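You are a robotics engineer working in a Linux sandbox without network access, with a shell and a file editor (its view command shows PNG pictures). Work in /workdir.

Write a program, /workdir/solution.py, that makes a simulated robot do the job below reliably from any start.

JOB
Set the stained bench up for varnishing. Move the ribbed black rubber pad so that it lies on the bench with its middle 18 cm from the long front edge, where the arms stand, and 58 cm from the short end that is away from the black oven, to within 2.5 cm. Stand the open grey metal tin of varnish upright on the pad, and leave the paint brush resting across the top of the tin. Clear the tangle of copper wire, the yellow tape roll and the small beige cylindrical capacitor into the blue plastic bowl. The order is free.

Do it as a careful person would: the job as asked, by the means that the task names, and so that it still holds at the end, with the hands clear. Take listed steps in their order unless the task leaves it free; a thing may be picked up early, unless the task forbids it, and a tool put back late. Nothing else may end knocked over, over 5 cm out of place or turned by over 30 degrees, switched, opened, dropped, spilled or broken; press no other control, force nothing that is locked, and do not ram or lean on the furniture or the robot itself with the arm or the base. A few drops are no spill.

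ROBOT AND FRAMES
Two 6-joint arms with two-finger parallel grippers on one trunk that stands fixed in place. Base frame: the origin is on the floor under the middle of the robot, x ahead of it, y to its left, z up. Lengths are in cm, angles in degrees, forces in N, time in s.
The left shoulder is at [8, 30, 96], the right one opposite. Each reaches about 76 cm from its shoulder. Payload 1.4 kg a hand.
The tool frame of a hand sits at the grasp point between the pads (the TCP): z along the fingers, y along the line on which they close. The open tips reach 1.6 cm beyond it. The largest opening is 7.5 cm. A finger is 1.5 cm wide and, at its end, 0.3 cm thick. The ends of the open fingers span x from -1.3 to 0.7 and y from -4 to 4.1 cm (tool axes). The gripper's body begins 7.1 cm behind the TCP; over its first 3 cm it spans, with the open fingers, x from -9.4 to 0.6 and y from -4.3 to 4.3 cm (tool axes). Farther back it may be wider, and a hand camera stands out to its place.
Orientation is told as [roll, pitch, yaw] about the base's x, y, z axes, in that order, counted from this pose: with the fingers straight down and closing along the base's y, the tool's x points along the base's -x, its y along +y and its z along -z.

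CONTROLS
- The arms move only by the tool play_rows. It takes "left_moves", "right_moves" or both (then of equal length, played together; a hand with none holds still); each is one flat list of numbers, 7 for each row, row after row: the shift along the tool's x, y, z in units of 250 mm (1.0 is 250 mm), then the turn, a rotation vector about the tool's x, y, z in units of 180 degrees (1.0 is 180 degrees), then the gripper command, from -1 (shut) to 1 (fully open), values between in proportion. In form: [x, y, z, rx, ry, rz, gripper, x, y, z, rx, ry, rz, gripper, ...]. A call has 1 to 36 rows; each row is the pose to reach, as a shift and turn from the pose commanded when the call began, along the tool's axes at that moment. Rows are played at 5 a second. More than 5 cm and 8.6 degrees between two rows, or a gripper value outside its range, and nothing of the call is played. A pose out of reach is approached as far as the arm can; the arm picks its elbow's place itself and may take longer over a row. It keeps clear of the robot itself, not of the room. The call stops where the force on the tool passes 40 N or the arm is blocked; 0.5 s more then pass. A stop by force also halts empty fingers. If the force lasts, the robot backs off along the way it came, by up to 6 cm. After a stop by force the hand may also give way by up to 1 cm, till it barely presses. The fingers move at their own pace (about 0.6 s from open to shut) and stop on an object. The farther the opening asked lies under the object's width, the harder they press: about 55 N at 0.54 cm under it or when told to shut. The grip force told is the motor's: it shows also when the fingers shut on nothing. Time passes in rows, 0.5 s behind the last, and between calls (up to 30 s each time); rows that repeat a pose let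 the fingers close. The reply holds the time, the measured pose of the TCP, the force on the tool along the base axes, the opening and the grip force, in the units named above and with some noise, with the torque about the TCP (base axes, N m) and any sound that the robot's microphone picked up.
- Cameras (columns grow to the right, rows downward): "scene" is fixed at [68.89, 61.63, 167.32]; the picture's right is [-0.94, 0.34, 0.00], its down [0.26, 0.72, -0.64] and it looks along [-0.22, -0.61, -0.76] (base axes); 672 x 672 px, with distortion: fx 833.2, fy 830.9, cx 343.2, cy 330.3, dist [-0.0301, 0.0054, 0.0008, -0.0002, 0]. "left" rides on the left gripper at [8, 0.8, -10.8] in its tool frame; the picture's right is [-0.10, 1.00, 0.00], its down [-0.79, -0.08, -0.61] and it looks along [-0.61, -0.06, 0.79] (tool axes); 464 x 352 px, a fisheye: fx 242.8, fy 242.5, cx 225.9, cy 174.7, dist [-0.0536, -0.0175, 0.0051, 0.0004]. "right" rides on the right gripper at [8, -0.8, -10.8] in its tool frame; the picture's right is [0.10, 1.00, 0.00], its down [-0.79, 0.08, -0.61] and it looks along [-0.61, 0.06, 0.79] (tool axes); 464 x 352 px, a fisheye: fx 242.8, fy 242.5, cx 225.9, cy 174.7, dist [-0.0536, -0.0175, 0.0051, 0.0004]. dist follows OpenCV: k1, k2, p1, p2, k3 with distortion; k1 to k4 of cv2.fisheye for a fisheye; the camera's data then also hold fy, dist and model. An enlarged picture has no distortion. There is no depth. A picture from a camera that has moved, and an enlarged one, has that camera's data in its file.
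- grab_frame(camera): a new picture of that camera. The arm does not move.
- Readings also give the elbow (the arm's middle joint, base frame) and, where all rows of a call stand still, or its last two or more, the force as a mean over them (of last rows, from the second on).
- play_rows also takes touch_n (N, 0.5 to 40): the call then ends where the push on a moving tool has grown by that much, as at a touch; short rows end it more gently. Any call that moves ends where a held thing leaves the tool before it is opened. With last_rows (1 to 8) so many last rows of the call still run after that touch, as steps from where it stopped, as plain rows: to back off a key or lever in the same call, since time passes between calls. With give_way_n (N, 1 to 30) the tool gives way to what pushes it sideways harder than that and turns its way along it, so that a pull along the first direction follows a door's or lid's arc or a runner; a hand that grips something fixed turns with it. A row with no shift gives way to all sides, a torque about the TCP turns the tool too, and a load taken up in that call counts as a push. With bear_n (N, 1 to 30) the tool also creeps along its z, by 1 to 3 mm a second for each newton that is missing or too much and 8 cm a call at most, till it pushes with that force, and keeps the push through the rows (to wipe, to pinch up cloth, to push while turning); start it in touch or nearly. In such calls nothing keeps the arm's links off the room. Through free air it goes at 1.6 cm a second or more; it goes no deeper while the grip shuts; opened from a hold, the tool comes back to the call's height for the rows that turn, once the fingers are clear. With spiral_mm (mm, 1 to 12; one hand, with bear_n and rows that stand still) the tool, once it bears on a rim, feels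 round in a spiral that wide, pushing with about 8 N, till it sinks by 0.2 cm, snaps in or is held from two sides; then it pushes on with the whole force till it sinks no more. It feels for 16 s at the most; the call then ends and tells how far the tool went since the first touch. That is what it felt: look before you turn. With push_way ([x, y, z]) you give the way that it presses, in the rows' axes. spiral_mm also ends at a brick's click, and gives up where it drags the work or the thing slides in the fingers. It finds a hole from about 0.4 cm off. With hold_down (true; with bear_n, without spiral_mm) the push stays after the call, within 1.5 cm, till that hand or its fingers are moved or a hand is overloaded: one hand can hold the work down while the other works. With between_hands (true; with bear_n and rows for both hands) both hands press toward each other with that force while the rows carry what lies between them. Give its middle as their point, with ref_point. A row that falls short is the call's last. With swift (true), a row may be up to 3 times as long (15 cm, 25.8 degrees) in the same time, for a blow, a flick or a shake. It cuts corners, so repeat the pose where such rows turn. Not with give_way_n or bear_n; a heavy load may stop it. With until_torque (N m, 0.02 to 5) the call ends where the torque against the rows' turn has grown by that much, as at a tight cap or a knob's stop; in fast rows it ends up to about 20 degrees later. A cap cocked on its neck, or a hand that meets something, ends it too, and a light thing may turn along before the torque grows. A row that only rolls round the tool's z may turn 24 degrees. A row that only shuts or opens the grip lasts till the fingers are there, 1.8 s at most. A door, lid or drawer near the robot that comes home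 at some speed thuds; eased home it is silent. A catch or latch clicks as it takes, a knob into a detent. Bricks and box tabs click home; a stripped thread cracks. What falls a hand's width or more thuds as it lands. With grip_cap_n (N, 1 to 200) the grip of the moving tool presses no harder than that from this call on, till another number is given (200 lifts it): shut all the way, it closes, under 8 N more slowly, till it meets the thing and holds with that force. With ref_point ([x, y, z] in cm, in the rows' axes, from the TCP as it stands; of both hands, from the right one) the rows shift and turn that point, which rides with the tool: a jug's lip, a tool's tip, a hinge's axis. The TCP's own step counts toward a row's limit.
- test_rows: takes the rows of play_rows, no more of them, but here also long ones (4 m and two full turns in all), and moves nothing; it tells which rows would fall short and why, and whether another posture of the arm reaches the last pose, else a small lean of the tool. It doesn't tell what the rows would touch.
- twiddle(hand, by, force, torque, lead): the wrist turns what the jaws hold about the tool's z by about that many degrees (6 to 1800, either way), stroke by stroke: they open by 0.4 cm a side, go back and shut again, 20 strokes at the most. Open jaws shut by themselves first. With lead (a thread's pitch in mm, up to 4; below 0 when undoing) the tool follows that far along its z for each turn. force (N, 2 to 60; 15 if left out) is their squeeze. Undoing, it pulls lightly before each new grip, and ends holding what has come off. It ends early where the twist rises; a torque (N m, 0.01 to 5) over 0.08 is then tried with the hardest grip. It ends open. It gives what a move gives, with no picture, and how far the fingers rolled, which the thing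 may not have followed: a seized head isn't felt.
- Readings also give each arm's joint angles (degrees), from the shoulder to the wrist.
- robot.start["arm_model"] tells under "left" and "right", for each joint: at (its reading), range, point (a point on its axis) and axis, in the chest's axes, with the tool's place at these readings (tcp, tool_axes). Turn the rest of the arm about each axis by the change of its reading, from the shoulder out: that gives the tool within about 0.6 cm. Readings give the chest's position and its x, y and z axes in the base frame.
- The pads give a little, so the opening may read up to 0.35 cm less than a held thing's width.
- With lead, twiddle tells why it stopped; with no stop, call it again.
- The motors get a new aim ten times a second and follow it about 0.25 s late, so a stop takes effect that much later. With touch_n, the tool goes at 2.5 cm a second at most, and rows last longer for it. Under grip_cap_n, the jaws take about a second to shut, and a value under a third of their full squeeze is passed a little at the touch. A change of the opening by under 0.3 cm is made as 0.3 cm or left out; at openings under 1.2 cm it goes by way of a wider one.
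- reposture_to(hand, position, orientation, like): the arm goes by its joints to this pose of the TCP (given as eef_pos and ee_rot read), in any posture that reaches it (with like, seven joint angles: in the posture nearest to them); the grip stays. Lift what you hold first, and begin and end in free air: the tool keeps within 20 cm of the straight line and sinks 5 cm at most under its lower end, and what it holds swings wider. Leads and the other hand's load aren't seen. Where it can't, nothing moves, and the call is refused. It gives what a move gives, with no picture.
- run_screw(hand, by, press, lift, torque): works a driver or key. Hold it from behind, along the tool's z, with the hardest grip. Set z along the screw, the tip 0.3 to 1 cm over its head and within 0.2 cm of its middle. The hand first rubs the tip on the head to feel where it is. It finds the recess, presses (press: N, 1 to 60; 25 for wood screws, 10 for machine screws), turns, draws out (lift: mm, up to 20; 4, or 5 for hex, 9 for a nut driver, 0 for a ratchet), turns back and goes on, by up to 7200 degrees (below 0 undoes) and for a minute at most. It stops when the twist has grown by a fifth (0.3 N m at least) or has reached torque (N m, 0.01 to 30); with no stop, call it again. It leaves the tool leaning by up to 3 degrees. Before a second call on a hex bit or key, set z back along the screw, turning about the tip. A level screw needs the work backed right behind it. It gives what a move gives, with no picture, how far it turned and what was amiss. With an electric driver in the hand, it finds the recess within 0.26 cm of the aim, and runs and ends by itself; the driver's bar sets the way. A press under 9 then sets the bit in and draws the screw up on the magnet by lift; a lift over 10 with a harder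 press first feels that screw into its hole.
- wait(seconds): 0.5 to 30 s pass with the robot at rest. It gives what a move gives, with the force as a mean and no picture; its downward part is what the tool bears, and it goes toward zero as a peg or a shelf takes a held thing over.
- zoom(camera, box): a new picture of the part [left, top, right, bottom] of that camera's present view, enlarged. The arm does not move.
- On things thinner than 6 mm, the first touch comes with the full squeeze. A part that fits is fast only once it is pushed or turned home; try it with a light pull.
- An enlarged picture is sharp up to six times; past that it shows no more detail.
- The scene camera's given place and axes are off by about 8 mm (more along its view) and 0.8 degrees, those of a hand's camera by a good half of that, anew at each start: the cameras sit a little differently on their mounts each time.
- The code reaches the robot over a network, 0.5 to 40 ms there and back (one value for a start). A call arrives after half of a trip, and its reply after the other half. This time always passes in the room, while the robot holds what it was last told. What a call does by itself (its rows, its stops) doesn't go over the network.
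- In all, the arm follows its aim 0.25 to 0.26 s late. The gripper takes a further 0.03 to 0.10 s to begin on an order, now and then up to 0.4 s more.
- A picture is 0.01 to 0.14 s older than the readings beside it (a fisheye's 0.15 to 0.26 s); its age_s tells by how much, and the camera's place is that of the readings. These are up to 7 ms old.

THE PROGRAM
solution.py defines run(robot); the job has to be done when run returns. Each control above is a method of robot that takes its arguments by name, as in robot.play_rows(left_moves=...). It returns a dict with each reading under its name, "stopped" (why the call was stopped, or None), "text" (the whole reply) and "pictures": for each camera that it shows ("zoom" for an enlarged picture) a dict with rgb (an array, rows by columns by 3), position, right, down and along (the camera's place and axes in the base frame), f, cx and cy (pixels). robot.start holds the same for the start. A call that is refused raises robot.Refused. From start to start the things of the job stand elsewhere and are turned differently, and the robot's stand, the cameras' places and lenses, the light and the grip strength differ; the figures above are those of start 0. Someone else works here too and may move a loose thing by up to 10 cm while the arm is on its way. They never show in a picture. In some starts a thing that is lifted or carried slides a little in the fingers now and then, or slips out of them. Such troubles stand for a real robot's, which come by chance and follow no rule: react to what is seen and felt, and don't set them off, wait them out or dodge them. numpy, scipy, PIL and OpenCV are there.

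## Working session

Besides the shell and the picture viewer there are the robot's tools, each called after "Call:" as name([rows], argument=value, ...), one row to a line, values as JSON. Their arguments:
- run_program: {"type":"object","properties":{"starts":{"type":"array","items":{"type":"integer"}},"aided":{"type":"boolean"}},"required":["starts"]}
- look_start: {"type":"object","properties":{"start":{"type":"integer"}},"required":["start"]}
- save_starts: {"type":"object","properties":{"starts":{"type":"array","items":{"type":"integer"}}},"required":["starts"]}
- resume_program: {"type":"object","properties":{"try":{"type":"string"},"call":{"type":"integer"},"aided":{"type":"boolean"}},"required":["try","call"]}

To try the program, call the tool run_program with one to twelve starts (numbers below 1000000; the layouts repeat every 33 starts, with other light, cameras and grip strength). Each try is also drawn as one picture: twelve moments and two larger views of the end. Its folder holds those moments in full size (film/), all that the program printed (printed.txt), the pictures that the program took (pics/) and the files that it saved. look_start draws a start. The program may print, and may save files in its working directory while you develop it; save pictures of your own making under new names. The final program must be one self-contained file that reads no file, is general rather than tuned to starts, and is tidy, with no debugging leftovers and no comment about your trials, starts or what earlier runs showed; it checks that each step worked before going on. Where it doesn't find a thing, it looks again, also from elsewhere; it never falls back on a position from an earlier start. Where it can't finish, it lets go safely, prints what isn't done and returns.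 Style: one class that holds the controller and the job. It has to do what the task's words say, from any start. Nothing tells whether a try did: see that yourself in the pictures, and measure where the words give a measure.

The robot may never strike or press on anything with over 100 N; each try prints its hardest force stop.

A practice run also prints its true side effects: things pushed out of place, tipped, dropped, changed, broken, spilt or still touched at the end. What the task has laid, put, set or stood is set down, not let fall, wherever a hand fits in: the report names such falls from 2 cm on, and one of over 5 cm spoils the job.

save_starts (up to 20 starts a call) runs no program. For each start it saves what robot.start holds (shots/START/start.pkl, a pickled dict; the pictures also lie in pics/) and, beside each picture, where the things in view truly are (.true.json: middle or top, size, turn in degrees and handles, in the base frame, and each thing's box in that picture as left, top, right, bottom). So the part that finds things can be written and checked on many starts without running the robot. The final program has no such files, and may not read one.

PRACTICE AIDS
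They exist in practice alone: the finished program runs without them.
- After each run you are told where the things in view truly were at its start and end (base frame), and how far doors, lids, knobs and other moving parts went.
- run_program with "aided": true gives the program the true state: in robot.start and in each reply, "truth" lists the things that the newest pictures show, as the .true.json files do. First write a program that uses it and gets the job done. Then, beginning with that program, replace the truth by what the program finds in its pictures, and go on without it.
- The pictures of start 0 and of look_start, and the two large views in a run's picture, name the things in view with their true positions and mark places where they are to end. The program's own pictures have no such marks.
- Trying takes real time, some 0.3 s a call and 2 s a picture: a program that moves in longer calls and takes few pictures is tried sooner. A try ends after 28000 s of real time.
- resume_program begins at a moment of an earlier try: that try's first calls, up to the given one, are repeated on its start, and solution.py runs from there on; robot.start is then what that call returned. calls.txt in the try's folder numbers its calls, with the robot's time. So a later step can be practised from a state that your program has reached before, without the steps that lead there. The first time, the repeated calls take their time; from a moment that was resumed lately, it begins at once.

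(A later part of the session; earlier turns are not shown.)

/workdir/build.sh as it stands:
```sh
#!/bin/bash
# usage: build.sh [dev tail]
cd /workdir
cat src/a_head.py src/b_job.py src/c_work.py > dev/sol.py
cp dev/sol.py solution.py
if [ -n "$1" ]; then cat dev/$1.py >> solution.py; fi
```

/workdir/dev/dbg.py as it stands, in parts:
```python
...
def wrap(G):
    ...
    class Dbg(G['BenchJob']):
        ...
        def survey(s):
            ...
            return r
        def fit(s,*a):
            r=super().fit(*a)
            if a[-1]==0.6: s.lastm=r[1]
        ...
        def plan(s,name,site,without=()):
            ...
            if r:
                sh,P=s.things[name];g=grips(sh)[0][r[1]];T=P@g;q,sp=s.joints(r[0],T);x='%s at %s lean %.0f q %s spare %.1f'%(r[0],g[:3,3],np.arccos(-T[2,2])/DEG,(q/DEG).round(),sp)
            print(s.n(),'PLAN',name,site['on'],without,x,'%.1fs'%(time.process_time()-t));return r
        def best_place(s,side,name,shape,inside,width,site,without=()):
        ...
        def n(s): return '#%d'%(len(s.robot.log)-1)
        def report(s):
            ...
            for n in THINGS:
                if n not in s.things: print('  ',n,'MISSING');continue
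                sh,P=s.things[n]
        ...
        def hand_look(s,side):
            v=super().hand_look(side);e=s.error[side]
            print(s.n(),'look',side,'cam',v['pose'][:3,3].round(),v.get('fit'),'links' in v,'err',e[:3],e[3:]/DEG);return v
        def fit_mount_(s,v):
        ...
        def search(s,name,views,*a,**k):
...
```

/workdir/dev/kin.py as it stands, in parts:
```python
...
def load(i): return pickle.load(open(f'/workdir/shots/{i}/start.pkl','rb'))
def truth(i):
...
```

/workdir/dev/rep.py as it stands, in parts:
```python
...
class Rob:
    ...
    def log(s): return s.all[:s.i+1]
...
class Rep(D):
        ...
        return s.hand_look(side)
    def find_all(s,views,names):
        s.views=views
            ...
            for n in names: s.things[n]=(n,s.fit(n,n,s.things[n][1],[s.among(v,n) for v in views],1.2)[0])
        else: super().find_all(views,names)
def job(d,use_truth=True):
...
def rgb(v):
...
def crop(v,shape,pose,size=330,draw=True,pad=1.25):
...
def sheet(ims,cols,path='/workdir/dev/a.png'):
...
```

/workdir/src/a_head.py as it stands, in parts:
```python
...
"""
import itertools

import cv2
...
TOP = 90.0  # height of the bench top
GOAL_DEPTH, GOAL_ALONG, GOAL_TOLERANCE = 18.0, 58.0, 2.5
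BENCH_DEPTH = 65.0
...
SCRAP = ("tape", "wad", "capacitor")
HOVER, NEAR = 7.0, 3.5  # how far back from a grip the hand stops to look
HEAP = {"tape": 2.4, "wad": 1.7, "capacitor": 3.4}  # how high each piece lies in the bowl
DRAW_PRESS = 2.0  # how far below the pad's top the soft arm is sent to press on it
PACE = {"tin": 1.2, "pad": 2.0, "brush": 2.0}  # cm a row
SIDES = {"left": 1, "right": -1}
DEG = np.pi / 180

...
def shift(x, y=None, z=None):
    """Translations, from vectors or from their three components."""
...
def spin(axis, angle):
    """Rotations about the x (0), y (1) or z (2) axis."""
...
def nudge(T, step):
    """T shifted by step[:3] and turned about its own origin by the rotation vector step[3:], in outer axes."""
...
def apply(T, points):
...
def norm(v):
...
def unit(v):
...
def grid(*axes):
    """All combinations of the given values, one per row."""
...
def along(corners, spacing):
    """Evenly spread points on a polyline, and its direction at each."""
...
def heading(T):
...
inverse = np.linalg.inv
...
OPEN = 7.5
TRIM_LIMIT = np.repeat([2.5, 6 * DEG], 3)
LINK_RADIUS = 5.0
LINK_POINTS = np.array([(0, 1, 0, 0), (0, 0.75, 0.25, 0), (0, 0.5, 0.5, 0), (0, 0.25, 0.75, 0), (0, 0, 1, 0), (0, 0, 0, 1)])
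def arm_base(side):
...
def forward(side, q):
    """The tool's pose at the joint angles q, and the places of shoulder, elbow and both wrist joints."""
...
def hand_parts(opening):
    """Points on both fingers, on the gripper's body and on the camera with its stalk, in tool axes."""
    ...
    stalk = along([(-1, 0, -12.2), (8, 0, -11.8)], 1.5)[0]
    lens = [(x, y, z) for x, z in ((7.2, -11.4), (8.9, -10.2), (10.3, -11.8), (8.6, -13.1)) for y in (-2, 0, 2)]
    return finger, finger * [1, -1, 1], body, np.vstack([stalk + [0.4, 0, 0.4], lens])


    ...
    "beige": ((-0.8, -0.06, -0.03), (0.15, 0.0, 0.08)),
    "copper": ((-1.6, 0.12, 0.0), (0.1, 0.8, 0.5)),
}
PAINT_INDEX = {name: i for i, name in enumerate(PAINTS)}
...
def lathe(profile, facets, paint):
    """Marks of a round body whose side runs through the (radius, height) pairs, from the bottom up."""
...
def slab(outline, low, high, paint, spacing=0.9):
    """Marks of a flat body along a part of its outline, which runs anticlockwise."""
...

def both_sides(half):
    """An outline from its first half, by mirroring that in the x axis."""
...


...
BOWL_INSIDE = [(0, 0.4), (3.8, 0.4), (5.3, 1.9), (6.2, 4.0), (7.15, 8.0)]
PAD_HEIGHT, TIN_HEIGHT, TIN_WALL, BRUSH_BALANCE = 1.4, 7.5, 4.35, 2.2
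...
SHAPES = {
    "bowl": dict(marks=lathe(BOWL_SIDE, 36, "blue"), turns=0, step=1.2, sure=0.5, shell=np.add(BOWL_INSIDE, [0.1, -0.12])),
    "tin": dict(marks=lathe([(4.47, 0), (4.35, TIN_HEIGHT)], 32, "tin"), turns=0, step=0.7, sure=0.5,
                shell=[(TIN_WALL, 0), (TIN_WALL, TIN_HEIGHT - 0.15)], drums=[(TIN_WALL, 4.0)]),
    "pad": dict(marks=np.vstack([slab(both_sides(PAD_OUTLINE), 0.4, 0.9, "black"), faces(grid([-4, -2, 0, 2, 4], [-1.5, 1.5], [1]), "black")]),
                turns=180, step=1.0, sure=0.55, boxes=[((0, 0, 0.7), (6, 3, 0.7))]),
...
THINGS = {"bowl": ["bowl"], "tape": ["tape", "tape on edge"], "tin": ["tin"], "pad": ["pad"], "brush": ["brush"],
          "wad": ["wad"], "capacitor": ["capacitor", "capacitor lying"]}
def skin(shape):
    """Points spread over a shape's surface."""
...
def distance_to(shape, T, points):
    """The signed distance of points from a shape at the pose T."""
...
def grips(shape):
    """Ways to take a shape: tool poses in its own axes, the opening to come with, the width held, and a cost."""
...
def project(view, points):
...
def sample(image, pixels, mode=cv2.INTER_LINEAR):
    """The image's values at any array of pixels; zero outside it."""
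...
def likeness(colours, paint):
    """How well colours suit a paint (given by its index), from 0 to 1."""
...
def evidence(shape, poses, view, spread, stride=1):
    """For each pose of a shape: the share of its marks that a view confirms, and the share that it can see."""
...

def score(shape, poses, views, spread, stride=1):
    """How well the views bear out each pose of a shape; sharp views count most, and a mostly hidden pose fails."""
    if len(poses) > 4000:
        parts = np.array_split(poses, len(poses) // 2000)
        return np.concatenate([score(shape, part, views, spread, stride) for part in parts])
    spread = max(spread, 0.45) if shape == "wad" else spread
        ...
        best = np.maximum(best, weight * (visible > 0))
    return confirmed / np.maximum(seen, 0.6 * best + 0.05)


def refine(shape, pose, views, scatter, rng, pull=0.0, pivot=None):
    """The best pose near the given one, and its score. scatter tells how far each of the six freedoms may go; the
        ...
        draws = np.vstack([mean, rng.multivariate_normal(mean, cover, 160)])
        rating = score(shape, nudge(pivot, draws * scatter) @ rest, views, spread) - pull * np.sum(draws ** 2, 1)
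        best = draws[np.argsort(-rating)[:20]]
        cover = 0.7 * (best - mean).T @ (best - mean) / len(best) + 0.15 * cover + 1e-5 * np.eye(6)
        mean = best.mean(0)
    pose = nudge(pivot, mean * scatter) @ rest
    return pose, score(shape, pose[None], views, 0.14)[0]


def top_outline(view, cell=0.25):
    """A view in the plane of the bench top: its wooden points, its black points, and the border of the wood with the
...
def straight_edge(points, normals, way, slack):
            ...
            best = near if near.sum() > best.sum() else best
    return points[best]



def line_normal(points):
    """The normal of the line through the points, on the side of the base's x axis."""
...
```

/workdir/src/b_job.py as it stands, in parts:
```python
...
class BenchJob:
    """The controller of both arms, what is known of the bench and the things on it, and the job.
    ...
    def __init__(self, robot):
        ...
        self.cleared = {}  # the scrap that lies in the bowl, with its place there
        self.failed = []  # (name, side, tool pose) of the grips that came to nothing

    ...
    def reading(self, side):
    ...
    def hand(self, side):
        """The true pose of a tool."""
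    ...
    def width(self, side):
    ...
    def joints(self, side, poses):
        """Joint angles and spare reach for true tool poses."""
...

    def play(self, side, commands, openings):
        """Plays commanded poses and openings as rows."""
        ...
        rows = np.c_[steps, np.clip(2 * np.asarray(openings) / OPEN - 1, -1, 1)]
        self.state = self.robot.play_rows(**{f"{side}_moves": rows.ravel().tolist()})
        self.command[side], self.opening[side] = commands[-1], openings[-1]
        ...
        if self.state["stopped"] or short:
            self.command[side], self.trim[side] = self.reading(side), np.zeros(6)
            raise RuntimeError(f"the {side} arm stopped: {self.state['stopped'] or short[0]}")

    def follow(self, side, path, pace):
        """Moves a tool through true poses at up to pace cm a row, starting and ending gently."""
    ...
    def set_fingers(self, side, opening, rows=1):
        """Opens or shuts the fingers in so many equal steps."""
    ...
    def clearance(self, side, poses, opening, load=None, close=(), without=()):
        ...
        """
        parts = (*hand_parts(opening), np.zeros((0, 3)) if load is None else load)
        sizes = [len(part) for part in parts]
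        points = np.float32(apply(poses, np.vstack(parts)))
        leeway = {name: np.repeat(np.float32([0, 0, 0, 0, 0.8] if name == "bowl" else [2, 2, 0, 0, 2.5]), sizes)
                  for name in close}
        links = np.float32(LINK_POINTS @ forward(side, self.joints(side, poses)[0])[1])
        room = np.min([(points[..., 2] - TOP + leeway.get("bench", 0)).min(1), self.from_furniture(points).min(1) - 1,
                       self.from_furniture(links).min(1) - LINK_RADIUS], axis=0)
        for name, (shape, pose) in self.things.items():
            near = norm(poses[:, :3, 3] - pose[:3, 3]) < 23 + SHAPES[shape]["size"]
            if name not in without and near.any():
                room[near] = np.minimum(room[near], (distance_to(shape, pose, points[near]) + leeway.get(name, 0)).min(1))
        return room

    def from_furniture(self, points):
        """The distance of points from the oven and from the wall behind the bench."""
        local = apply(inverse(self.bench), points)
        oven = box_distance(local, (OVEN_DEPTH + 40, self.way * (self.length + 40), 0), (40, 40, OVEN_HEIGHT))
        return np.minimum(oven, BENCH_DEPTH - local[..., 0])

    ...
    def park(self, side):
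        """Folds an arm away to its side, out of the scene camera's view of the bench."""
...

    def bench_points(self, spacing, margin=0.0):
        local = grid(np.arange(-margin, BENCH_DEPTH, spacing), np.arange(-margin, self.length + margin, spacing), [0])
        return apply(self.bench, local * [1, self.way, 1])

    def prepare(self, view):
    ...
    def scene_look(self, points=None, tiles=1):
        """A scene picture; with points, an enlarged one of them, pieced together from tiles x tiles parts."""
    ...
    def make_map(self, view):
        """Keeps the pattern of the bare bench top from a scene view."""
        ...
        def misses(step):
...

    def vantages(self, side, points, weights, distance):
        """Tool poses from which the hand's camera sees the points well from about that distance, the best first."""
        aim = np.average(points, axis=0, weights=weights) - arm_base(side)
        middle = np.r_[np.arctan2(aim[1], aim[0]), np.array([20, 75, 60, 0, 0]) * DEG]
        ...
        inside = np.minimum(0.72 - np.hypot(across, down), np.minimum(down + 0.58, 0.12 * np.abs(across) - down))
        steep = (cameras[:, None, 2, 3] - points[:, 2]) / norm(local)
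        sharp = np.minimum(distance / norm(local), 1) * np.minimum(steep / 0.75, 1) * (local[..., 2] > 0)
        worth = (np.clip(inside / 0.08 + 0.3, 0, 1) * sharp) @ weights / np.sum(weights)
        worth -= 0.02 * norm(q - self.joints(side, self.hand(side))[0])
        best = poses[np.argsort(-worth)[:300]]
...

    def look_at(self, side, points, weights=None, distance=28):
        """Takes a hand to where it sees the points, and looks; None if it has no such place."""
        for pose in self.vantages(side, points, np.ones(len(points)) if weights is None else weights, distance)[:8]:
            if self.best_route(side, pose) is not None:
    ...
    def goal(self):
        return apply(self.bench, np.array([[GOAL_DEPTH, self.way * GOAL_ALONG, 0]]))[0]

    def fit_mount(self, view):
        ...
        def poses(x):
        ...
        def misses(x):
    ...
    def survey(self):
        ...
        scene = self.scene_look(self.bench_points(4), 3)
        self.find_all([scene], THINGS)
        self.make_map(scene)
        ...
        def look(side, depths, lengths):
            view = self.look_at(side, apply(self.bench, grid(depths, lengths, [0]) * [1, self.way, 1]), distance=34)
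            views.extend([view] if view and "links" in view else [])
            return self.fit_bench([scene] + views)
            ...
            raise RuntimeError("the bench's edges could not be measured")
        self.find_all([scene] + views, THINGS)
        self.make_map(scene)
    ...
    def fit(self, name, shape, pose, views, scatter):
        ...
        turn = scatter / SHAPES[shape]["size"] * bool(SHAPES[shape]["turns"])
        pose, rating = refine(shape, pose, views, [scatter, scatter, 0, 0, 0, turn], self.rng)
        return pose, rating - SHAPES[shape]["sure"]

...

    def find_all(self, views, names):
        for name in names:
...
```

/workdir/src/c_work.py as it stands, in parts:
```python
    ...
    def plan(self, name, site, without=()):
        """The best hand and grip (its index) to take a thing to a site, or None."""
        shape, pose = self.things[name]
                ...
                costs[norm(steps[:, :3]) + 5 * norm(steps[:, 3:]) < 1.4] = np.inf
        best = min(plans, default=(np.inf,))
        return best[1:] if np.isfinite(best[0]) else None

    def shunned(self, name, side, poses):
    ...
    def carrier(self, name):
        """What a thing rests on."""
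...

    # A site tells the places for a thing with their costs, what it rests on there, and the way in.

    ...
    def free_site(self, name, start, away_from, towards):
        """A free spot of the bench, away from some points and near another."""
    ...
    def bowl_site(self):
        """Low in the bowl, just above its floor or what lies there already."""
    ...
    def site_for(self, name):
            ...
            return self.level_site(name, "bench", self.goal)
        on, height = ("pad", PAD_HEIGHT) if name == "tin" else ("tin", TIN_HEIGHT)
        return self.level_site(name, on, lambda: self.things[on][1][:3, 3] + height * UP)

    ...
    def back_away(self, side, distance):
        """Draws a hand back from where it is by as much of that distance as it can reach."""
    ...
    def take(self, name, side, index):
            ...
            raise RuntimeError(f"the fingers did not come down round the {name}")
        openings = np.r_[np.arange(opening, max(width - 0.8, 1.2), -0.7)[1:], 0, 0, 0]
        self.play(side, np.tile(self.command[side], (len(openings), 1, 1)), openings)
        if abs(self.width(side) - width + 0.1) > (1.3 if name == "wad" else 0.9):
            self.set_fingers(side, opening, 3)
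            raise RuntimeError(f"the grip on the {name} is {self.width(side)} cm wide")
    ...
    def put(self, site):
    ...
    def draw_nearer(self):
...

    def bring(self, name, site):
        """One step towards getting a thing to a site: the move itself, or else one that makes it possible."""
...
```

```bash
cd /workdir && ./build.sh rec && cat > dev/t14.py <<'E'
import sys;sys.path.insert(0,'/workdir/dev')
from rep import *
L=pickle.load(open('runs/009_start0/log.pkl','rb'))
err=np.r_[0.0,0.39,-0.76,np.array([-0.59,2.81,-1.34])*DEG]
for i in (35,39,40,43,44,45,46):
    r=L[i][2];t={x['name']:x for x in r['truth']}
    c=np.array(t['blue fan canopy']['centre'])
    if 'canopy blue' in t: ax=unit(c-t['canopy blue']['top'])
    else: ax=np.array([0.02,np.sin(6*DEG),np.cos(6*DEG)])
    u=unit(np.cross(ax,[1,0,0]));v=np.cross(ax,u);a=np.arange(0,360,2)*DEG
    rim=c+4*ax+7.4*(np.cos(a)[:,None]*u+np.sin(a)[:,None]*v)
    T=shift(r['right_eef_pos']);T[:3,:3]=Rotation.from_euler('xyz',r['right_ee_rot'],degrees=True).as_matrix()*[-1,1,-1]
    T=nudge(T,err);loc=apply(inverse(T),rim)
    d=norm(loc-[8.6,0,-11.8]);k=np.argmin(d)
    print(i,'nearest',loc[k],'%.1f'%d[k],'nbrs',loc[k-8],loc[(k+8)%180], 'world',rim[k],'cam',apply(T,np.array([[8,-.8,-10.8]]))[0])
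E
python3 dev/t14.py
```

```text
35 nearest [ 11.83  -2.92 -10.51] 4.5 nbrs [10.55 -4.21 -9.54] [ 13.26  -2.11 -11.75] world [ 48.07 -17.77  98.  ] cam [ 48.98 -14.93 101.21]
39 nearest [  9.97  -2.3  -12.59] 2.8 nbrs [  8.79  -3.66 -11.6 ] [ 11.28  -1.39 -13.9 ] world [ 48.51 -17.16  97.72] cam [ 49.62 -14.35  98.15]
40 nearest [  9.86  -2.38 -12.72] 2.8 nbrs [  8.6   -3.72 -11.8 ] [ 11.16  -1.46 -14.03] world [ 48.72 -17.74  96.8 ] cam [ 49.75 -14.81  97.03]
43 nearest [  9.99  -2.37 -12.71] 2.9 nbrs [  8.68  -3.72 -11.86] [ 11.27  -1.4  -14.  ] world [ 48.96 -17.62  95.94] cam [ 50.07 -14.66  96.26]
44 nearest [ 10.59  -2.48 -12.57] 3.3 nbrs [  9.31  -3.88 -11.75] [ 11.67  -1.31 -13.88] world [ 49.54 -17.41  93.12] cam [ 50.86 -14.22  93.98]
45 nearest [ 10.55  -2.6  -12.73] 3.4 nbrs [  9.28  -3.99 -11.9 ] [ 11.64  -1.44 -14.04] world [ 49.54 -17.41  93.12] cam [ 50.86 -14.07  93.87]
46 nearest [  7.68  -4.   -16.91] 6.6 nbrs [  6.75  -5.52 -15.88] [  8.76  -2.92 -18.29] world [ 49.9  -19.41  97.71] cam [ 50.68 -13.85  93.7 ]
```

```bash
cd /workdir && grep -n '"wad"' src/a_head.py; sed -n 286,317p src/a_head.py; ls runs; cat > dev/t15.py <<'E'
import sys;sys.path.insert(0,'/workdir/dev')
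from rep import *
import io,contextlib
ims=[]
for d in ('runs/009_start0','runs/007_start8'):
    J=job(d)
    with contextlib.redirect_stdout(io.StringIO()): J.survey()
    T=J.robot.truth['wad'];P=shift(J.things['wad'][1][:3,3])@spin(2,heading(T))
    vs=sorted(J.views[1:],key=lambda v:norm(v['pose'][:3,3]-P[:3,3]))[:3]
    for v in [J.views[0]]+vs:
        px=project(v,P[None,:3,3]+[0,0,.55])[0];k=300/(5.5*v['f'][0]/norm(v['pose'][:3,3]-P[:3,3]))
        M=np.array([[k,0,150-k*px[0]],[0,k,150-k*px[1]]])
        im=cv2.warpAffine(rgb(v),M,(300,300),flags=cv2.INTER_CUBIC)
        a=np.arange(0,360,10)*DEG
        for p in project(v,apply(P,np.c_[1.6*np.cos(a),1.1*np.sin(a),0*a+.55]))@M[:,:2].T+M[:,2]: cv2.circle(im,(int(p[0]),int(p[1])),1,(0,255,0),-1)
        ims.append(im)
sheet(ims,4)
E
python3 dev/t15.py
```

```text
18:SCRAP = ("tape", "wad", "capacitor")
20:HEAP = {"tape": 2.4, "wad": 1.7, "capacitor": 3.4}  # how high each piece lies in the bowl
290:    "wad": dict(marks=lathe([(1.15, 0.3), (1.15, 0.8)], 20, "copper"), turns=0, step=0.4, sure=0.25, drums=[(1.5, 1.1)]),
298:          "wad": ["wad"], "capacitor": ["capacitor", "capacitor lying"]}
339:        "wad": [(0, turns, [-6, 0, 6], 2.6, 0.1, 0)],
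515:    if shape == "wad":
530:    spread = max(spread, 0.45) if shape == "wad" else spread
534:        weight = np.minimum(1, sharpness / (20 if shape == "wad" else 12)) ** 2
                         boxes=[((0, 0, 2), (0.9, 2, 2))]),
    "capacitor": dict(marks=CAPACITOR_MARKS, turns=0, step=0.4, sure=0.45, drums=[(1.4, 5.5)]),
    "capacitor lying": dict(marks=lying(CAPACITOR_MARKS, 1.4, 4.95), turns=180, step=0.5, sure=0.5,
                            boxes=[((0, 0, 1.4), (2.9, 1.4, 1.4))]),
    "wad": dict(marks=lathe([(1.15, 0.3), (1.15, 0.8)], 20, "copper"), turns=0, step=0.4, sure=0.25, drums=[(1.5, 1.1)]),
    "fingers": dict(marks=finger_marks(), turns=0, step=0.3, sure=0.4),
}
for entry in SHAPES.values():
    entry["marks"] = np.float32(np.random.default_rng(0).permutation(entry["marks"]))
    entry["size"] = norm(entry["marks"][:, :2]).max()
# The shapes that each thing can take, in the order in which the things are looked for.
THINGS = {"bowl": ["bowl"], "tape": ["tape", "tape on edge"], "tin": ["tin"], "pad": ["pad"], "brush": ["brush"],
          "wad": ["wad"], "capacitor": ["capacitor", "capacitor lying"]}


def skin(shape):
    """Points spread over a shape's surface."""
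    points = SHAPES[shape]["marks"][:, :3]
    return points[np.unique(np.round(points / (0.2 * SHAPES[shape]["size"] + 0.5)), axis=0, return_index=True)[1]]


def distance_to(shape, T, points):
    """The signed distance of points from a shape at the pose T."""
    shape = SHAPES[shape]
    local = (points - np.float32(T[:3, 3])) @ np.float32(T[:3, :3])
    section = np.stack([norm(local[..., :2]), local[..., 2]], -1)
    found = [box_distance(local, middle, half) for middle, half in shape.get("boxes", [])]
    found += [box_distance(section, (0, high / 2), (radius, high / 2)) for radius, high in shape.get("drums", [])]
    for a, b in itertools.pairwise(np.float32(shape.get("shell", []))):
        part = np.clip((section - a) @ (b - a) / ((b - a) @ (b - a)), 0, 1)
        found.append(norm(section - a - part[..., None] * (b - a)) - 0.15)
    return np.min(found, axis=0)
003_start0
004_start1
005_start3
006_start0
007_start0
007_start23
007_start8
008_start0
009_start0
```

View /workdir/dev/a.png

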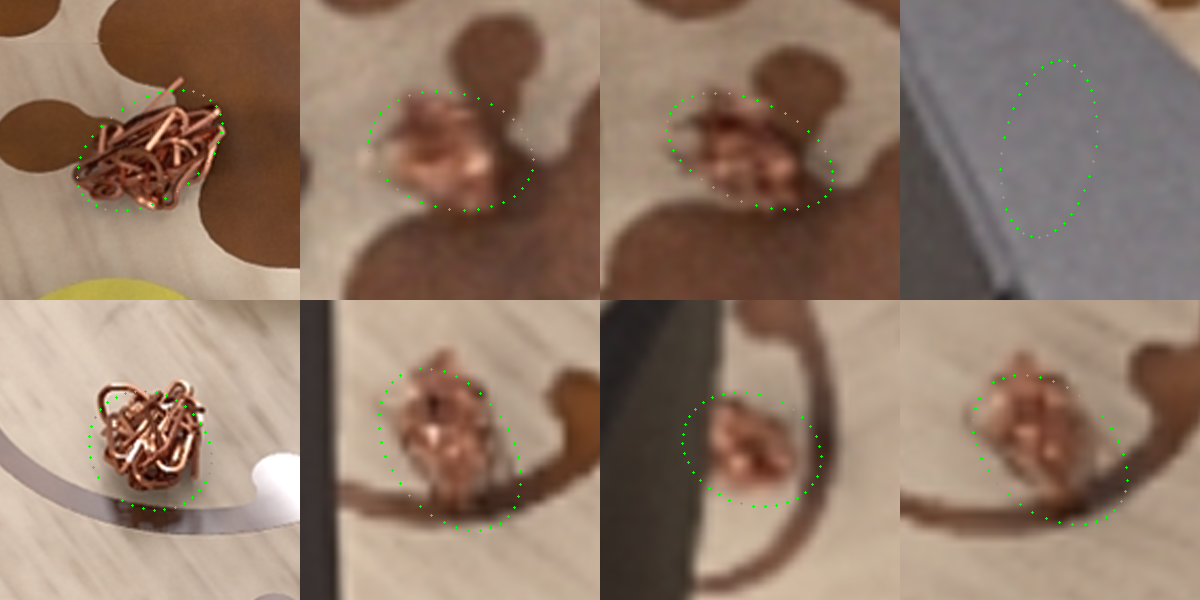

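```bash
cd /workdir && cat > dev/ed.py <<'E'
def sub(path,*pairs):
    s=open(path).read()
    for a,b in zip(pairs[::2],pairs[1::2]):
        assert s.count(a)==1,(s.count(a),a)
        s=s.replace(a,b)
    open(path,'w').write(s)
def cut(path,start,end,new):
    s=open(path).read();assert s.count(start)==1,(s.count(start),start)
    i=s.index(start);j=s.index(end,i+1) if end else len(s)
    open(path,'w').write(s[:i]+new+s[j:])
A,B,C='/workdir/src/a_head.py','/workdir/src/b_job.py','/workdir/src/c_work.py'
E
python3 - <<'E'
import sys;sys.path.insert(0,'dev')
from ed import *
sub(A,'''    lens = [(x, y, z) for x, z in ((7.2, -11.4), (8.9, -10.2), (10.3, -11.8), (8.6, -13.1)) for y in (-2, 0, 2)]
    return finger, finger * [1, -1, 1], body, np.vstack([stalk + [0.4, 0, 0.4], lens])
''','''    housing = along([(6.8, 0, -11.7), (9.2, 0, -9.9), (11, 0, -12.1), (8.6, 0, -13.9), (6.8, 0, -11.7)], 1.0)[0]
    camera = np.vstack([stalk + [0.4, 0, 0.4]] + [housing + [0, y, 0] for y in (-2.7, 0, 2.7)])
    return finger, finger * [1, -1, 1], body, camera
''',
'''def both_sides(half):''','''def oval(length, width):
    return np.c_[np.cos(np.linspace(0, 2 * np.pi, 25)), np.sin(np.linspace(0, 2 * np.pi, 25))] * [length, width] / 2


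def both_sides(half):''',
'''    "wad": dict(marks=lathe([(1.15, 0.3), (1.15, 0.8)], 20, "copper"), turns=0, step=0.4, sure=0.25, drums=[(1.5, 1.1)]),
''','''    "wad": dict(marks=slab(oval(2.8, 1.9), 0.3, 0.8, "copper", 0.35), turns=180, step=0.5, sure=0.35,
                boxes=[((0, 0, 0.55), (1.6, 1.1, 0.55))]),
''',
'''        "wad": [(0, turns, [-6, 0, 6], 2.6, 0.1, 0)],
''','''        "wad": [(0, both + skew * DEG, [-6, 0, 6], 2.3, -0.05, 0.004 * skew ** 2) for skew in range(-30, 31, 10)],
''',
'''PACE = {"tin": 1.2, "pad": 2.0, "brush": 2.0}  # cm a row
''','''PACE = {"tin": 1.2, "pad": 2.0, "brush": 2.0}  # cm a row
SQUEEZE = {"wad": 14, "tape": 25, "capacitor": 25}  # N; the other things get the full grip
''',
'GOAL_DEPTH, GOAL_ALONG, GOAL_TOLERANCE = 18.0, 58.0, 2.5','GOAL_DEPTH, GOAL_ALONG = 18.0, 58.0',
'LINK_RADIUS = 5.0','LINK_RADIUS = 4.0',
'''def score(shape, poses, views, spread, stride=1):
    """How well the views bear out each pose of a shape; sharp views count most, and a mostly hidden pose fails."""
''','''def score(shape, poses, views, spread, stride=1, needed=0.6):
    """How well the views bear out each pose of a shape. Sharp views count most, and a pose loses where less than the
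    needed share of it is in view."""
''',
'score(shape, part, views, spread, stride) for','score(shape, part, views, spread, stride, needed) for',
'np.maximum(seen, 0.6 * best + 0.05)','np.maximum(seen, needed * best + 0.05)',
'rng, pull=0.0, pivot=None):','rng, pull=0.0, pivot=None, needed=0.6):',
'''        rating = score(shape, nudge(pivot, draws * scatter) @ rest, views, spread) - pull * np.sum(draws ** 2, 1)
        best = draws[np.argsort(-rating)[:20]]
''','''        rating = score(shape, nudge(pivot, draws * scatter) @ rest, views, spread, 1, needed)
        best = draws[np.argsort(pull * np.sum(draws ** 2, 1) - rating)[:20]]
''',
'score(shape, pose[None], views, 0.14)[0]','score(shape, pose[None], views, 0.14, 1, needed)[0]',
'''    return points[best]



def line''','''    return points[best]


def line''',
'''def top_outline(view, cell=0.25):''','''def scrap_in_bowl(view, bowl):
    """The names of the scrap whose colours a view shows through the mouth of a bowl at that pose."""
    mouth = grid(*[np.arange(-6.5, 6.6, 0.1)] * 2, [BOWL_INSIDE[-1][1]])
    pixels = project(view, apply(bowl, mouth))
    colours = sample(view["colours"], pixels)
    inside = (norm(mouth[:, :2]) < 6.5) & (sample(view["free"], pixels, cv2.INTER_NEAREST) > 0)
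    names = []
    for name, paint, area in (("tape", "yellow", 0.8), ("wad", "copper", 0.3), ("capacitor", "shaded beige", 0.8)):
        spots = np.uint8(inside & (likeness(colours, PAINT_INDEX[paint]) > 0.6)).reshape(131, 131)
        if cv2.morphologyEx(spots, cv2.MORPH_OPEN, np.ones((3, 3) if name == "wad" else (6, 6))).sum() > 100 * area:
            names.append(name)
    return names


def top_outline(view, cell=0.25):''',
'''    "copper": (''','''    "shaded beige": ((-1.6, -0.12, -0.12), (0.15, 0.0, 0.1)),
    "copper": (''')

sub(B,'''    def play(self, side, commands, openings):''','''    def play(self, side, commands, openings, **options):''',
'rows.ravel().tolist()})','rows.ravel().tolist()}, **options)',
'''            self.command[side], self.trim[side] = self.reading(side), np.zeros(6)
''','''            self.command[side], self.trim[side] = self.reading(side), np.zeros(6)
            if "left the tool" in str(self.state["stopped"]):
                self.held = None
''')
cut(B,'''        parts = (*hand_parts(opening)''','''    def from_furniture''','''        parts = (*hand_parts(opening), np.zeros((0, 3)) if load is None else load)
        sizes = [len(part) for part in parts]
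        points = np.float32(apply(poses, np.vstack(parts)))
        links = np.float32(LINK_POINTS @ forward(side, self.joints(side, poses)[0])[1])

        def leeway(name):
            fingers, load = (0, 0) if name not in close else (0, 0.8) if name == "bowl" else (2, 2.5)
            return np.repeat(np.float32([fingers, fingers, -0.3, 0 if name == "bench" else -0.7, load]), sizes)

        room = np.min([(points[..., 2] - TOP + leeway("bench")).min(1), self.from_furniture(points).min(1) - 1,
                       (links[..., 2] - TOP).min(1) - LINK_RADIUS, self.from_furniture(links).min(1) - LINK_RADIUS - 1], 0)
        for name, (shape, pose) in self.things.items():
            if name not in without:
                near = norm(poses[:, :3, 3] - pose[:3, 3]) < 23 + SHAPES[shape]["size"]
                room[near] = np.minimum(room[near], (distance_to(shape, pose, points[near]) + leeway(name)).min(1))
                room = np.minimum(room, distance_to(shape, pose, links).min(1) - LINK_RADIUS)
        return room

''')
sub(B,'def vantages(self, side, points, weights, distance):','def vantages(self, side, points, distance, steep):',
'''sees the points well from about that distance, the best first."""
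        aim = np.average(points, axis=0, weights=weights) - arm_base(side)''','''sees the points well, the best first: from about that distance, and
        looking down on them with the sine steep or more."""
        aim = points.mean(0) - arm_base(side)''',
'''        steep = (cameras[:, None, 2, 3] - points[:, 2]) / norm(local)
        sharp = np.minimum(distance / norm(local), 1) * np.minimum(steep / 0.75, 1) * (local[..., 2] > 0)
        worth = (np.clip(inside / 0.08 + 0.3, 0, 1) * sharp) @ weights / np.sum(weights)
''','''        sine = (cameras[:, None, 2, 3] - points[:, 2]) / norm(local)
        sharp = np.minimum(distance / norm(local), 1) * np.minimum(sine / steep, 1) ** (1 + 3 * (steep > 0.9))
        worth = np.mean(np.clip(inside / 0.08 + 0.3, 0, 1) * sharp * (local[..., 2] > 0), 1)
''',
'def look_at(self, side, points, weights=None, distance=28):','def look_at(self, side, points, distance=34, steep=0.75):',
'self.vantages(side, points, np.ones(len(points)) if weights is None else weights, distance)[:8]','self.vantages(side, points, distance, steep)[:8]',
'''            view = self.look_at(side, apply(self.bench, grid(depths, lengths, [0]) * [1, self.way, 1]), distance=34)
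''','''            view = self.look_at(side, self.patch(depths, lengths))
''',
'''    def bench_points(self, spacing, margin=0.0):
        local = grid(np.arange(-margin, BENCH_DEPTH, spacing), np.arange(-margin, self.length + margin, spacing), [0])
        return apply(self.bench, local * [1, self.way, 1])
''','''    def patch(self, depths, lengths):
        """The points of the bench top at these distances from its front edge and from its free end."""
        return apply(self.bench, grid(depths, lengths, [0]) * [1, self.way, 1])

    def bench_points(self, spacing, margin=0.0):
        return self.patch(np.arange(-margin, BENCH_DEPTH, spacing), np.arange(-margin, self.length + margin, spacing))
''',
'''        return apply(self.bench, np.array([[GOAL_DEPTH, self.way * GOAL_ALONG, 0]]))[0]
''','''        return self.patch([GOAL_DEPTH], [GOAL_ALONG])[0]
''',
'self.find_all([scene], THINGS)','self.find_all([scene])','self.find_all([scene] + views, THINGS)','self.find_all([scene] + views)',
'''        pose, rating = refine(shape, pose, views, [scatter, scatter, 0, 0, 0, turn], self.rng)
''','''        needed = 0.25 if name == "pad" and self.load_on(name) else 0.6
        pose, rating = refine(shape, pose, views, [scatter, scatter, 0, 0, 0, turn], self.rng, needed=needed)
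''')
cut(B,'    def find_all(self, views, names):',None,'''    def find_all(self, views):
        """Finds each thing that is not in the bowl: plainly at its known place, or else anywhere on the bench."""
        for name in THINGS:
            if name not in self.cleared:
                among = [self.among(view, name) for view in views]
                best = -1, None, None
                if name in self.things:
                    shape, pose = self.things[name]
                    pose, margin = self.fit(name, shape, pose, among, 0.8)
                    best = margin, shape, pose
                if best[0] < 0.15:
                    elsewhere = self.search(name, among)
                    best = elsewhere if elsewhere[0] > best[0] + 0.02 else best
                self.things.pop(name, None)
                if best[0] > 0:
                    self.things[name] = best[1:]
''')

sub(C,'''        """The best hand and grip (its index) to take a thing to a site, or None."""''','''        """The best way to take a thing to a site: its cost (infinite if there is none), the hand and the grip."""''',
'''        best = min(plans, default=(np.inf,))
        return best[1:] if np.isfinite(best[0]) else None
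''','''        return min(plans, default=(np.inf, None, None))
''',
'''    # A site tells''','''    def load_on(self, name):
        """The things that rest on a thing."""
        return [other for other in self.things if other != name and self.carrier(other) == name]

    # A site tells''',
'''        openings = np.r_[np.arange(opening, max(width - 0.8, 1.2), -0.7)[1:], 0, 0, 0]
        self.play(side, np.tile(self.command[side], (len(openings), 1, 1)), openings)
        if abs(self.width(side) - width + 0.1) > (1.3 if name == "wad" else 0.9):
''','''        openings = np.r_[np.arange(opening, max(width - 0.8, 1.2), -0.7)[1:], 0, 0, 0]
        self.play(side, np.tile(self.command[side], (len(openings), 1, 1)), openings, grip_cap_n=SQUEEZE.get(name, 200))
        if abs(self.width(side) - width + 0.1) > (1.3 if name == "wad" else 0.9):
''')
cut(C,'    def bring(self, name, site):',None,'''    def carry_out(self, name, site, plan):
        if self.take(name, *plan[1:]):
            self.put(site)

    def shift_to(self, name, sites):
        """Takes a thing to the first of the sites for which there is a plan; False if there is none."""
        for site in sites:
            plan = self.plan(name, site)
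            if np.isfinite(plan[0]):
                self.carry_out(name, site, plan)
                return True
        return False

    def set_aside(self, name, *points):
        """Takes a thing away from the points and the pad's goal: scrap into the bowl, if that can be done."""
        pose = self.things[name][1]
        sites = [self.bowl_site()] if name in SCRAP and "bowl" in self.things else []
        return self.shift_to(name, sites + [self.free_site(name, heading(pose), [self.goal(), *points], pose[:3, 3])])

    def make_way(self, name):
        """For a thing that no hand can take to its place: moves what hinders it, or else the thing itself a part of
        the way, to where the other hand or another grip can go on."""
        pose, site = self.things[name][1], self.site_for(name)
        end = self.things["bowl"][1][:3, 3] if name in SCRAP else self.goal()
        others = [other for other in self.things if other not in (name, "bowl", site["on"], self.carrier(name))]
        for other in sorted(others, key=lambda other: (other not in SCRAP, other == "tin")):
            there = self.things[other][1][:3, 3]
            near = min(norm(there - pose[:3, 3]), norm(there - end)) < 30 and not self.load_on(other)
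            if near and np.isfinite(self.plan(name, site, (other,))[0]) and self.set_aside(other, pose[:3, 3]):
                return
        if not self.shift_to(name, [self.free_site(name, heading(pose), [pose[:3, 3]], end)]):
            if name != "pad":
                raise RuntimeError(f"no hand can take the {name} to its place")
            self.draw_nearer()

    # --------------------------------------------------------------------------------------------------------- the work

    def undone(self):
        """The things that are not yet where they belong, in the order of the work."""
        names = [name for name in SCRAP if name not in self.cleared]
        at = {name: apply(pose, np.array([[BRUSH_BALANCE * (name == "brush"), 0, 0]]))[0]
              for name, (_, pose) in self.things.items()}
        loaded = "tin" in self.load_on("pad")
        done = "pad" in at and norm(at["pad"] - self.goal()) < (1.8 if loaded else 1.0)
        names += [] if done else ["pad"]
        done = done and loaded and norm((at["tin"] - at["pad"])[:2]) < 1.6
        names += [] if done else ["tin"]
        done = done and "brush" in self.load_on("tin") and norm((at["brush"] - at["tin"])[:2]) < 2.5
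        return names + ([] if done else ["brush"])

    def due(self):
        """The things whose turn it may be: the scrap and the pad come first, then the tin, then the brush."""
        names = self.undone()
        names = [name for name in names if name in SCRAP] + [name for name in names if name not in SCRAP][:1]
        names = [name for name in names if self.setbacks[name] < PATIENCE]
        return [name for name in names if name in (*SCRAP, "pad")] or names

    def advance(self):
        """Does the next piece of the work, the easiest first."""
        names = [name for name in self.due() if name in self.things and SUPPORT[name] in (*self.things, "bench")]
        self.current = (names or self.due())[0]
        if not names:
            raise RuntimeError(f"the {self.current} or its place is not in sight")
        sites = {name: self.site_for(name) for name in names if not self.load_on(name)}
        plans = {name: self.plan(name, site) for name, site in sites.items()}
        costs = {name: plan[0] + 6 * (name == "pad") + self.setbacks[name] for name, plan in plans.items()}
        if np.isfinite(min(costs.values(), default=np.inf)):
            name = self.current = min(costs, key=costs.get)
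            self.carry_out(name, sites[name], plans[name])
            return
        name = self.current = min(names, key=self.setbacks.get)
        self.setbacks[name] += 0.5
        if not self.load_on(name):
            self.make_way(name)
            return
        while self.load_on(name):
            name = self.load_on(name)[0]
        if not self.set_aside(name, self.things[self.current][1][:3, 3]):
            raise RuntimeError(f"the {name} cannot be taken off")

    def look_in_bowl(self):
        """The names of the scrap that a hand sees in the bowl."""
        bowl, seen = self.things["bowl"][1], set()
        for side in sorted(SIDES, key=lambda side: norm(arm_base(side) - bowl[:3, 3])):
            if not seen >= set(SCRAP) - set(self.things):
                view = self.look_at(side, apply(bowl, grid([-4, 4], [-4, 4], [2])), 26, 0.98)
                seen.update(scrap_in_bowl(view, bowl) if view else [])
        return seen

    def inspect(self):
        """With the arms out of the way, finds all things again; a hand looks for those that the scene camera misses."""
        for side in SIDES:
            self.park(side)
        views = [self.scene_look(self.bench_points(4), 3)]
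        self.find_all(views)
        if "bowl" in self.things and set(SCRAP) - set(self.things) - self.confirmed:
            self.confirmed |= self.look_in_bowl() - set(self.things)
            self.cleared.update({name: np.zeros(2) for name in self.confirmed - set(self.cleared)})
            for name in set(self.cleared) - self.confirmed:
                margin, shape, pose = self.search(name, [self.among(views[0])])
                if margin > 0.05:
                    self.things[name] = shape, pose
                    del self.cleared[name]
        for length in self.rng.permutation(np.arange(self.length - 15, 10, -20)):
            if set(THINGS) - set(self.things) - set(self.cleared):
                points = self.patch([5, 17, 29, 41], [length - 12, length, length + 12])
                view = self.look_at(min(SIDES, key=lambda side: norm(arm_base(side) - points.mean(0))), points)
                views += [view] if view else []
                self.find_all(views)
        self.make_map(views[0])

    def free_hands(self):
        """Sets down what a hand still holds, opens the hands and folds the arms away."""
        if self.held:
            side, name, shape, inside = self.held
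            pose = self.hand(side) @ inside
            try:
                self.put(self.free_site(name, heading(pose), [self.goal()], pose[:3, 3]))
            except (RuntimeError, self.robot.Refused) as trouble:
                print("Setting down where the hand is:", trouble)
        if self.held:
            drop = apply(self.hand(side) @ self.held[3], skin(shape))[:, 2].min() - TOP + 0.5
            commands = shift(0, 0, -np.linspace(0, drop, 31)[1:]) @ self.command[side]
            with contextlib.suppress(RuntimeError):
                self.play(side, commands, np.zeros(len(commands)), touch_n=8)
            self.held = None
        for side in set(SIDES) - self.parked:
            if self.opening[side] == 0:
                self.set_fingers(side, min(OPEN, self.width(side) + 2), 3)
            self.back_away(side, 8)
            self.set_fingers(side, OPEN)
            self.park(side)

    def attempt(self, step):
        """Runs a step and tells whether it went through."""
        try:
            step()
            return True
        except (RuntimeError, self.robot.Refused) as trouble:
            print("Setback:", trouble)
            return False

    def work(self):
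        checked = False
        if any(self.attempt(self.survey) for _ in range(3)):
            for _ in range(STEP_LIMIT):
                if self.due():
                    checked = False
                    if not self.attempt(self.advance):
                        self.setbacks[self.current] += 1
                        checked = self.attempt(self.free_hands) and self.attempt(self.inspect)
                elif checked:
                    break
                else:
                    checked = self.attempt(self.inspect)
        any(self.attempt(self.free_hands) for _ in range(3))
        for name in self.undone():
            print(f"Not done: the {name} is not in its place.")
        if not self.undone():
            print("The bench is set up for varnishing.")


def run(robot):
    BenchJob(robot).work()
''')
sub(A,'import itertools\n','import contextlib\nimport itertools\n',
'''HOVER, NEAR =''','''SUPPORT = {"tape": "bowl", "wad": "bowl", "capacitor": "bowl", "pad": "bench", "tin": "pad", "brush": "tin"}
PATIENCE, STEP_LIMIT = 6, 60  # how many setbacks a thing may have, and how many steps the whole job
HOVER, NEAR =''')
sub(B,'''        self.failed = []  # (name''','''        self.confirmed = set()  # the scrap that has been seen there
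        self.current, self.setbacks = None, dict.fromkeys(THINGS, 0)  # the thing in work; how often each has failed
        self.failed = []  # (name''')
sub(C,'''        on, height = ("pad", PAD_HEIGHT) if name == "tin" else ("tin", TIN_HEIGHT)
''','''        on, height = SUPPORT[name], PAD_HEIGHT if name == "tin" else TIN_HEIGHT
''')
sub('dev/dbg.py',"""            if r:
                sh,P=s.things[name];g=grips(sh)[0][r[1]];T=P@g;q,sp=s.joints(r[0],T);x='%s at %s lean %.0f q %s spare %.1f'%(r[0],""","""            if np.isfinite(r[0]):
                sh,P=s.things[name];g=grips(sh)[0][r[2]];T=P@g;q,sp=s.joints(r[1],T);x='%.1f %s at %s lean %.0f q %s spare %.1f'%(r[0],r[1],""",
"""        def fit(s,*a):""","""        def look_in_bowl(s):
            r=super().look_in_bowl();print(s.n(),'in bowl',r);return r
        def inspect(s):
            print(s.n(),'INSPECT');super().inspect();s.report()
        def fit(s,*a):""",
"if n not in s.things: print('  ',n,'MISSING');continue","if n not in s.things: print('  ',n,'cleared' if n in s.cleared else 'MISSING');continue",
"v.get('fit'),'links' in v","'%d/%d'%v.get('fit',(0,0)),'' if 'links' in v else 'NOT REGISTERED'")
sub('dev/rep.py',"def find_all(s,views,names):","def find_all(s,views,names=THINGS):","super().find_all(views,names)","super().find_all(views)")
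E
./build.sh rec && cat > dev/t16.py <<'E'
import sys;sys.path.insert(0,'/workdir/dev')
from rep import *
import io,contextlib
for d in sys.argv[1:]:
    J=job(d,False);f=io.StringIO()
    with contextlib.redirect_stdout(f): J.survey()
    print(d);print('\n'.join(l for l in f.getvalue().split('\n') if 'look' not in l and 'bench' not in l))
E
python3 dev/t16.py runs/009_start0 runs/007_start8
```

```text
runs/009_start0
#13 search bowl 0.28 bowl [ 48.42 -24.64  90.  ] 0.4s
#13 search tape 0.38 tape [60.29 -3.45 90.  ] 1.0s
#13 search tin 0.20 tin [62.66 16.27 90.  ] 0.5s
#13 search pad 0.32 pad [59.83  3.2  90.  ] 0.6s
#13 search brush 0.24 brush [46.12 25.96 90.  ] 1.6s
#13 search wad 0.95 wad [57.89 -9.11 90.  ] 0.6s
#13 search capacitor 0.12 capacitor [38.93 11.26 90.  ] 1.8s
#34 search capacitor 0.11 capacitor [39.3  11.13 90.  ] 10.7s
goal err [-0.29  0.09  0.  ] length 94.9
   bowl [-0.32 -0.32  0.  ] 
   tape [-0.23 -0.02  0.  ] 
   tin [-0.09  0.16  0.  ] 
   pad [-0.17  0.04  0.  ] 180
   brush [-0.36 -0.38  0.  ] 0
   wad [-0.23 -0.21  0.  ] 337
   capacitor [-0.3   0.13  0.  ] 

runs/007_start8
#13 search bowl 0.11 bowl [56.79 -8.72 90.  ] 0.5s
#13 search tape 0.34 tape [49.59 15.45 90.  ] 1.1s
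#13 search tin 0.20 tin [67.2  27.74 90.  ] 0.5s
#13 search pad 0.27 pad [63.7   9.59 90.  ] 0.6s
#13 search brush 0.13 brush [54.36 31.92 90.  ] 1.9s
#13 search wad 0.95 wad [43.73 10.35 90.  ] 0.8s
#13 search capacitor 0.06 capacitor [39.34 23.19 90.  ] 1.9s
#34 search capacitor -0.03 capacitor [38.09 20.82 90.  ] 10.7s
goal err [ 1.01 -0.67  0.  ] length 93.8
   bowl [ 0.77 -0.09  0.  ] 
   tape [ 0.7  -0.29  0.  ] 
   tin [ 0.57 -0.16  0.  ] 
   pad [ 0.7  -0.05  0.  ] 0
   brush [ 0.62 -0.95  0.  ] 1
   wad [ 0.71 -0.4   0.  ] 346
   capacitor MISSING
```

```bash
cd /workdir && cat > dev/t15.py <<'E'
import sys;sys.path.insert(0,'/workdir/dev')
from rep import *
import io,contextlib
ims=[];name=sys.argv[1]
for d in sys.argv[2:]:
    J=job(d)
    with contextlib.redirect_stdout(io.StringIO()): J.survey()
    sh,P=J.things[name]
    vs=[J.among(v,name) for v in J.views]
    h=sorted(vs[1:],key=lambda v:-evidence(sh,P[None],v,.14)[1][0]/norm(v['pose'][:3,3]-P[:3,3]))[:3]
    ims.append(crop(vs[0],sh,P,280,False))
    for v in [vs[0]]+h: ims.append(crop(v,sh,P,280))
sheet(ims,5)
E
python3 dev/t15.py capacitor runs/009_start0 runs/007_start8
```

```text
(no output)
```

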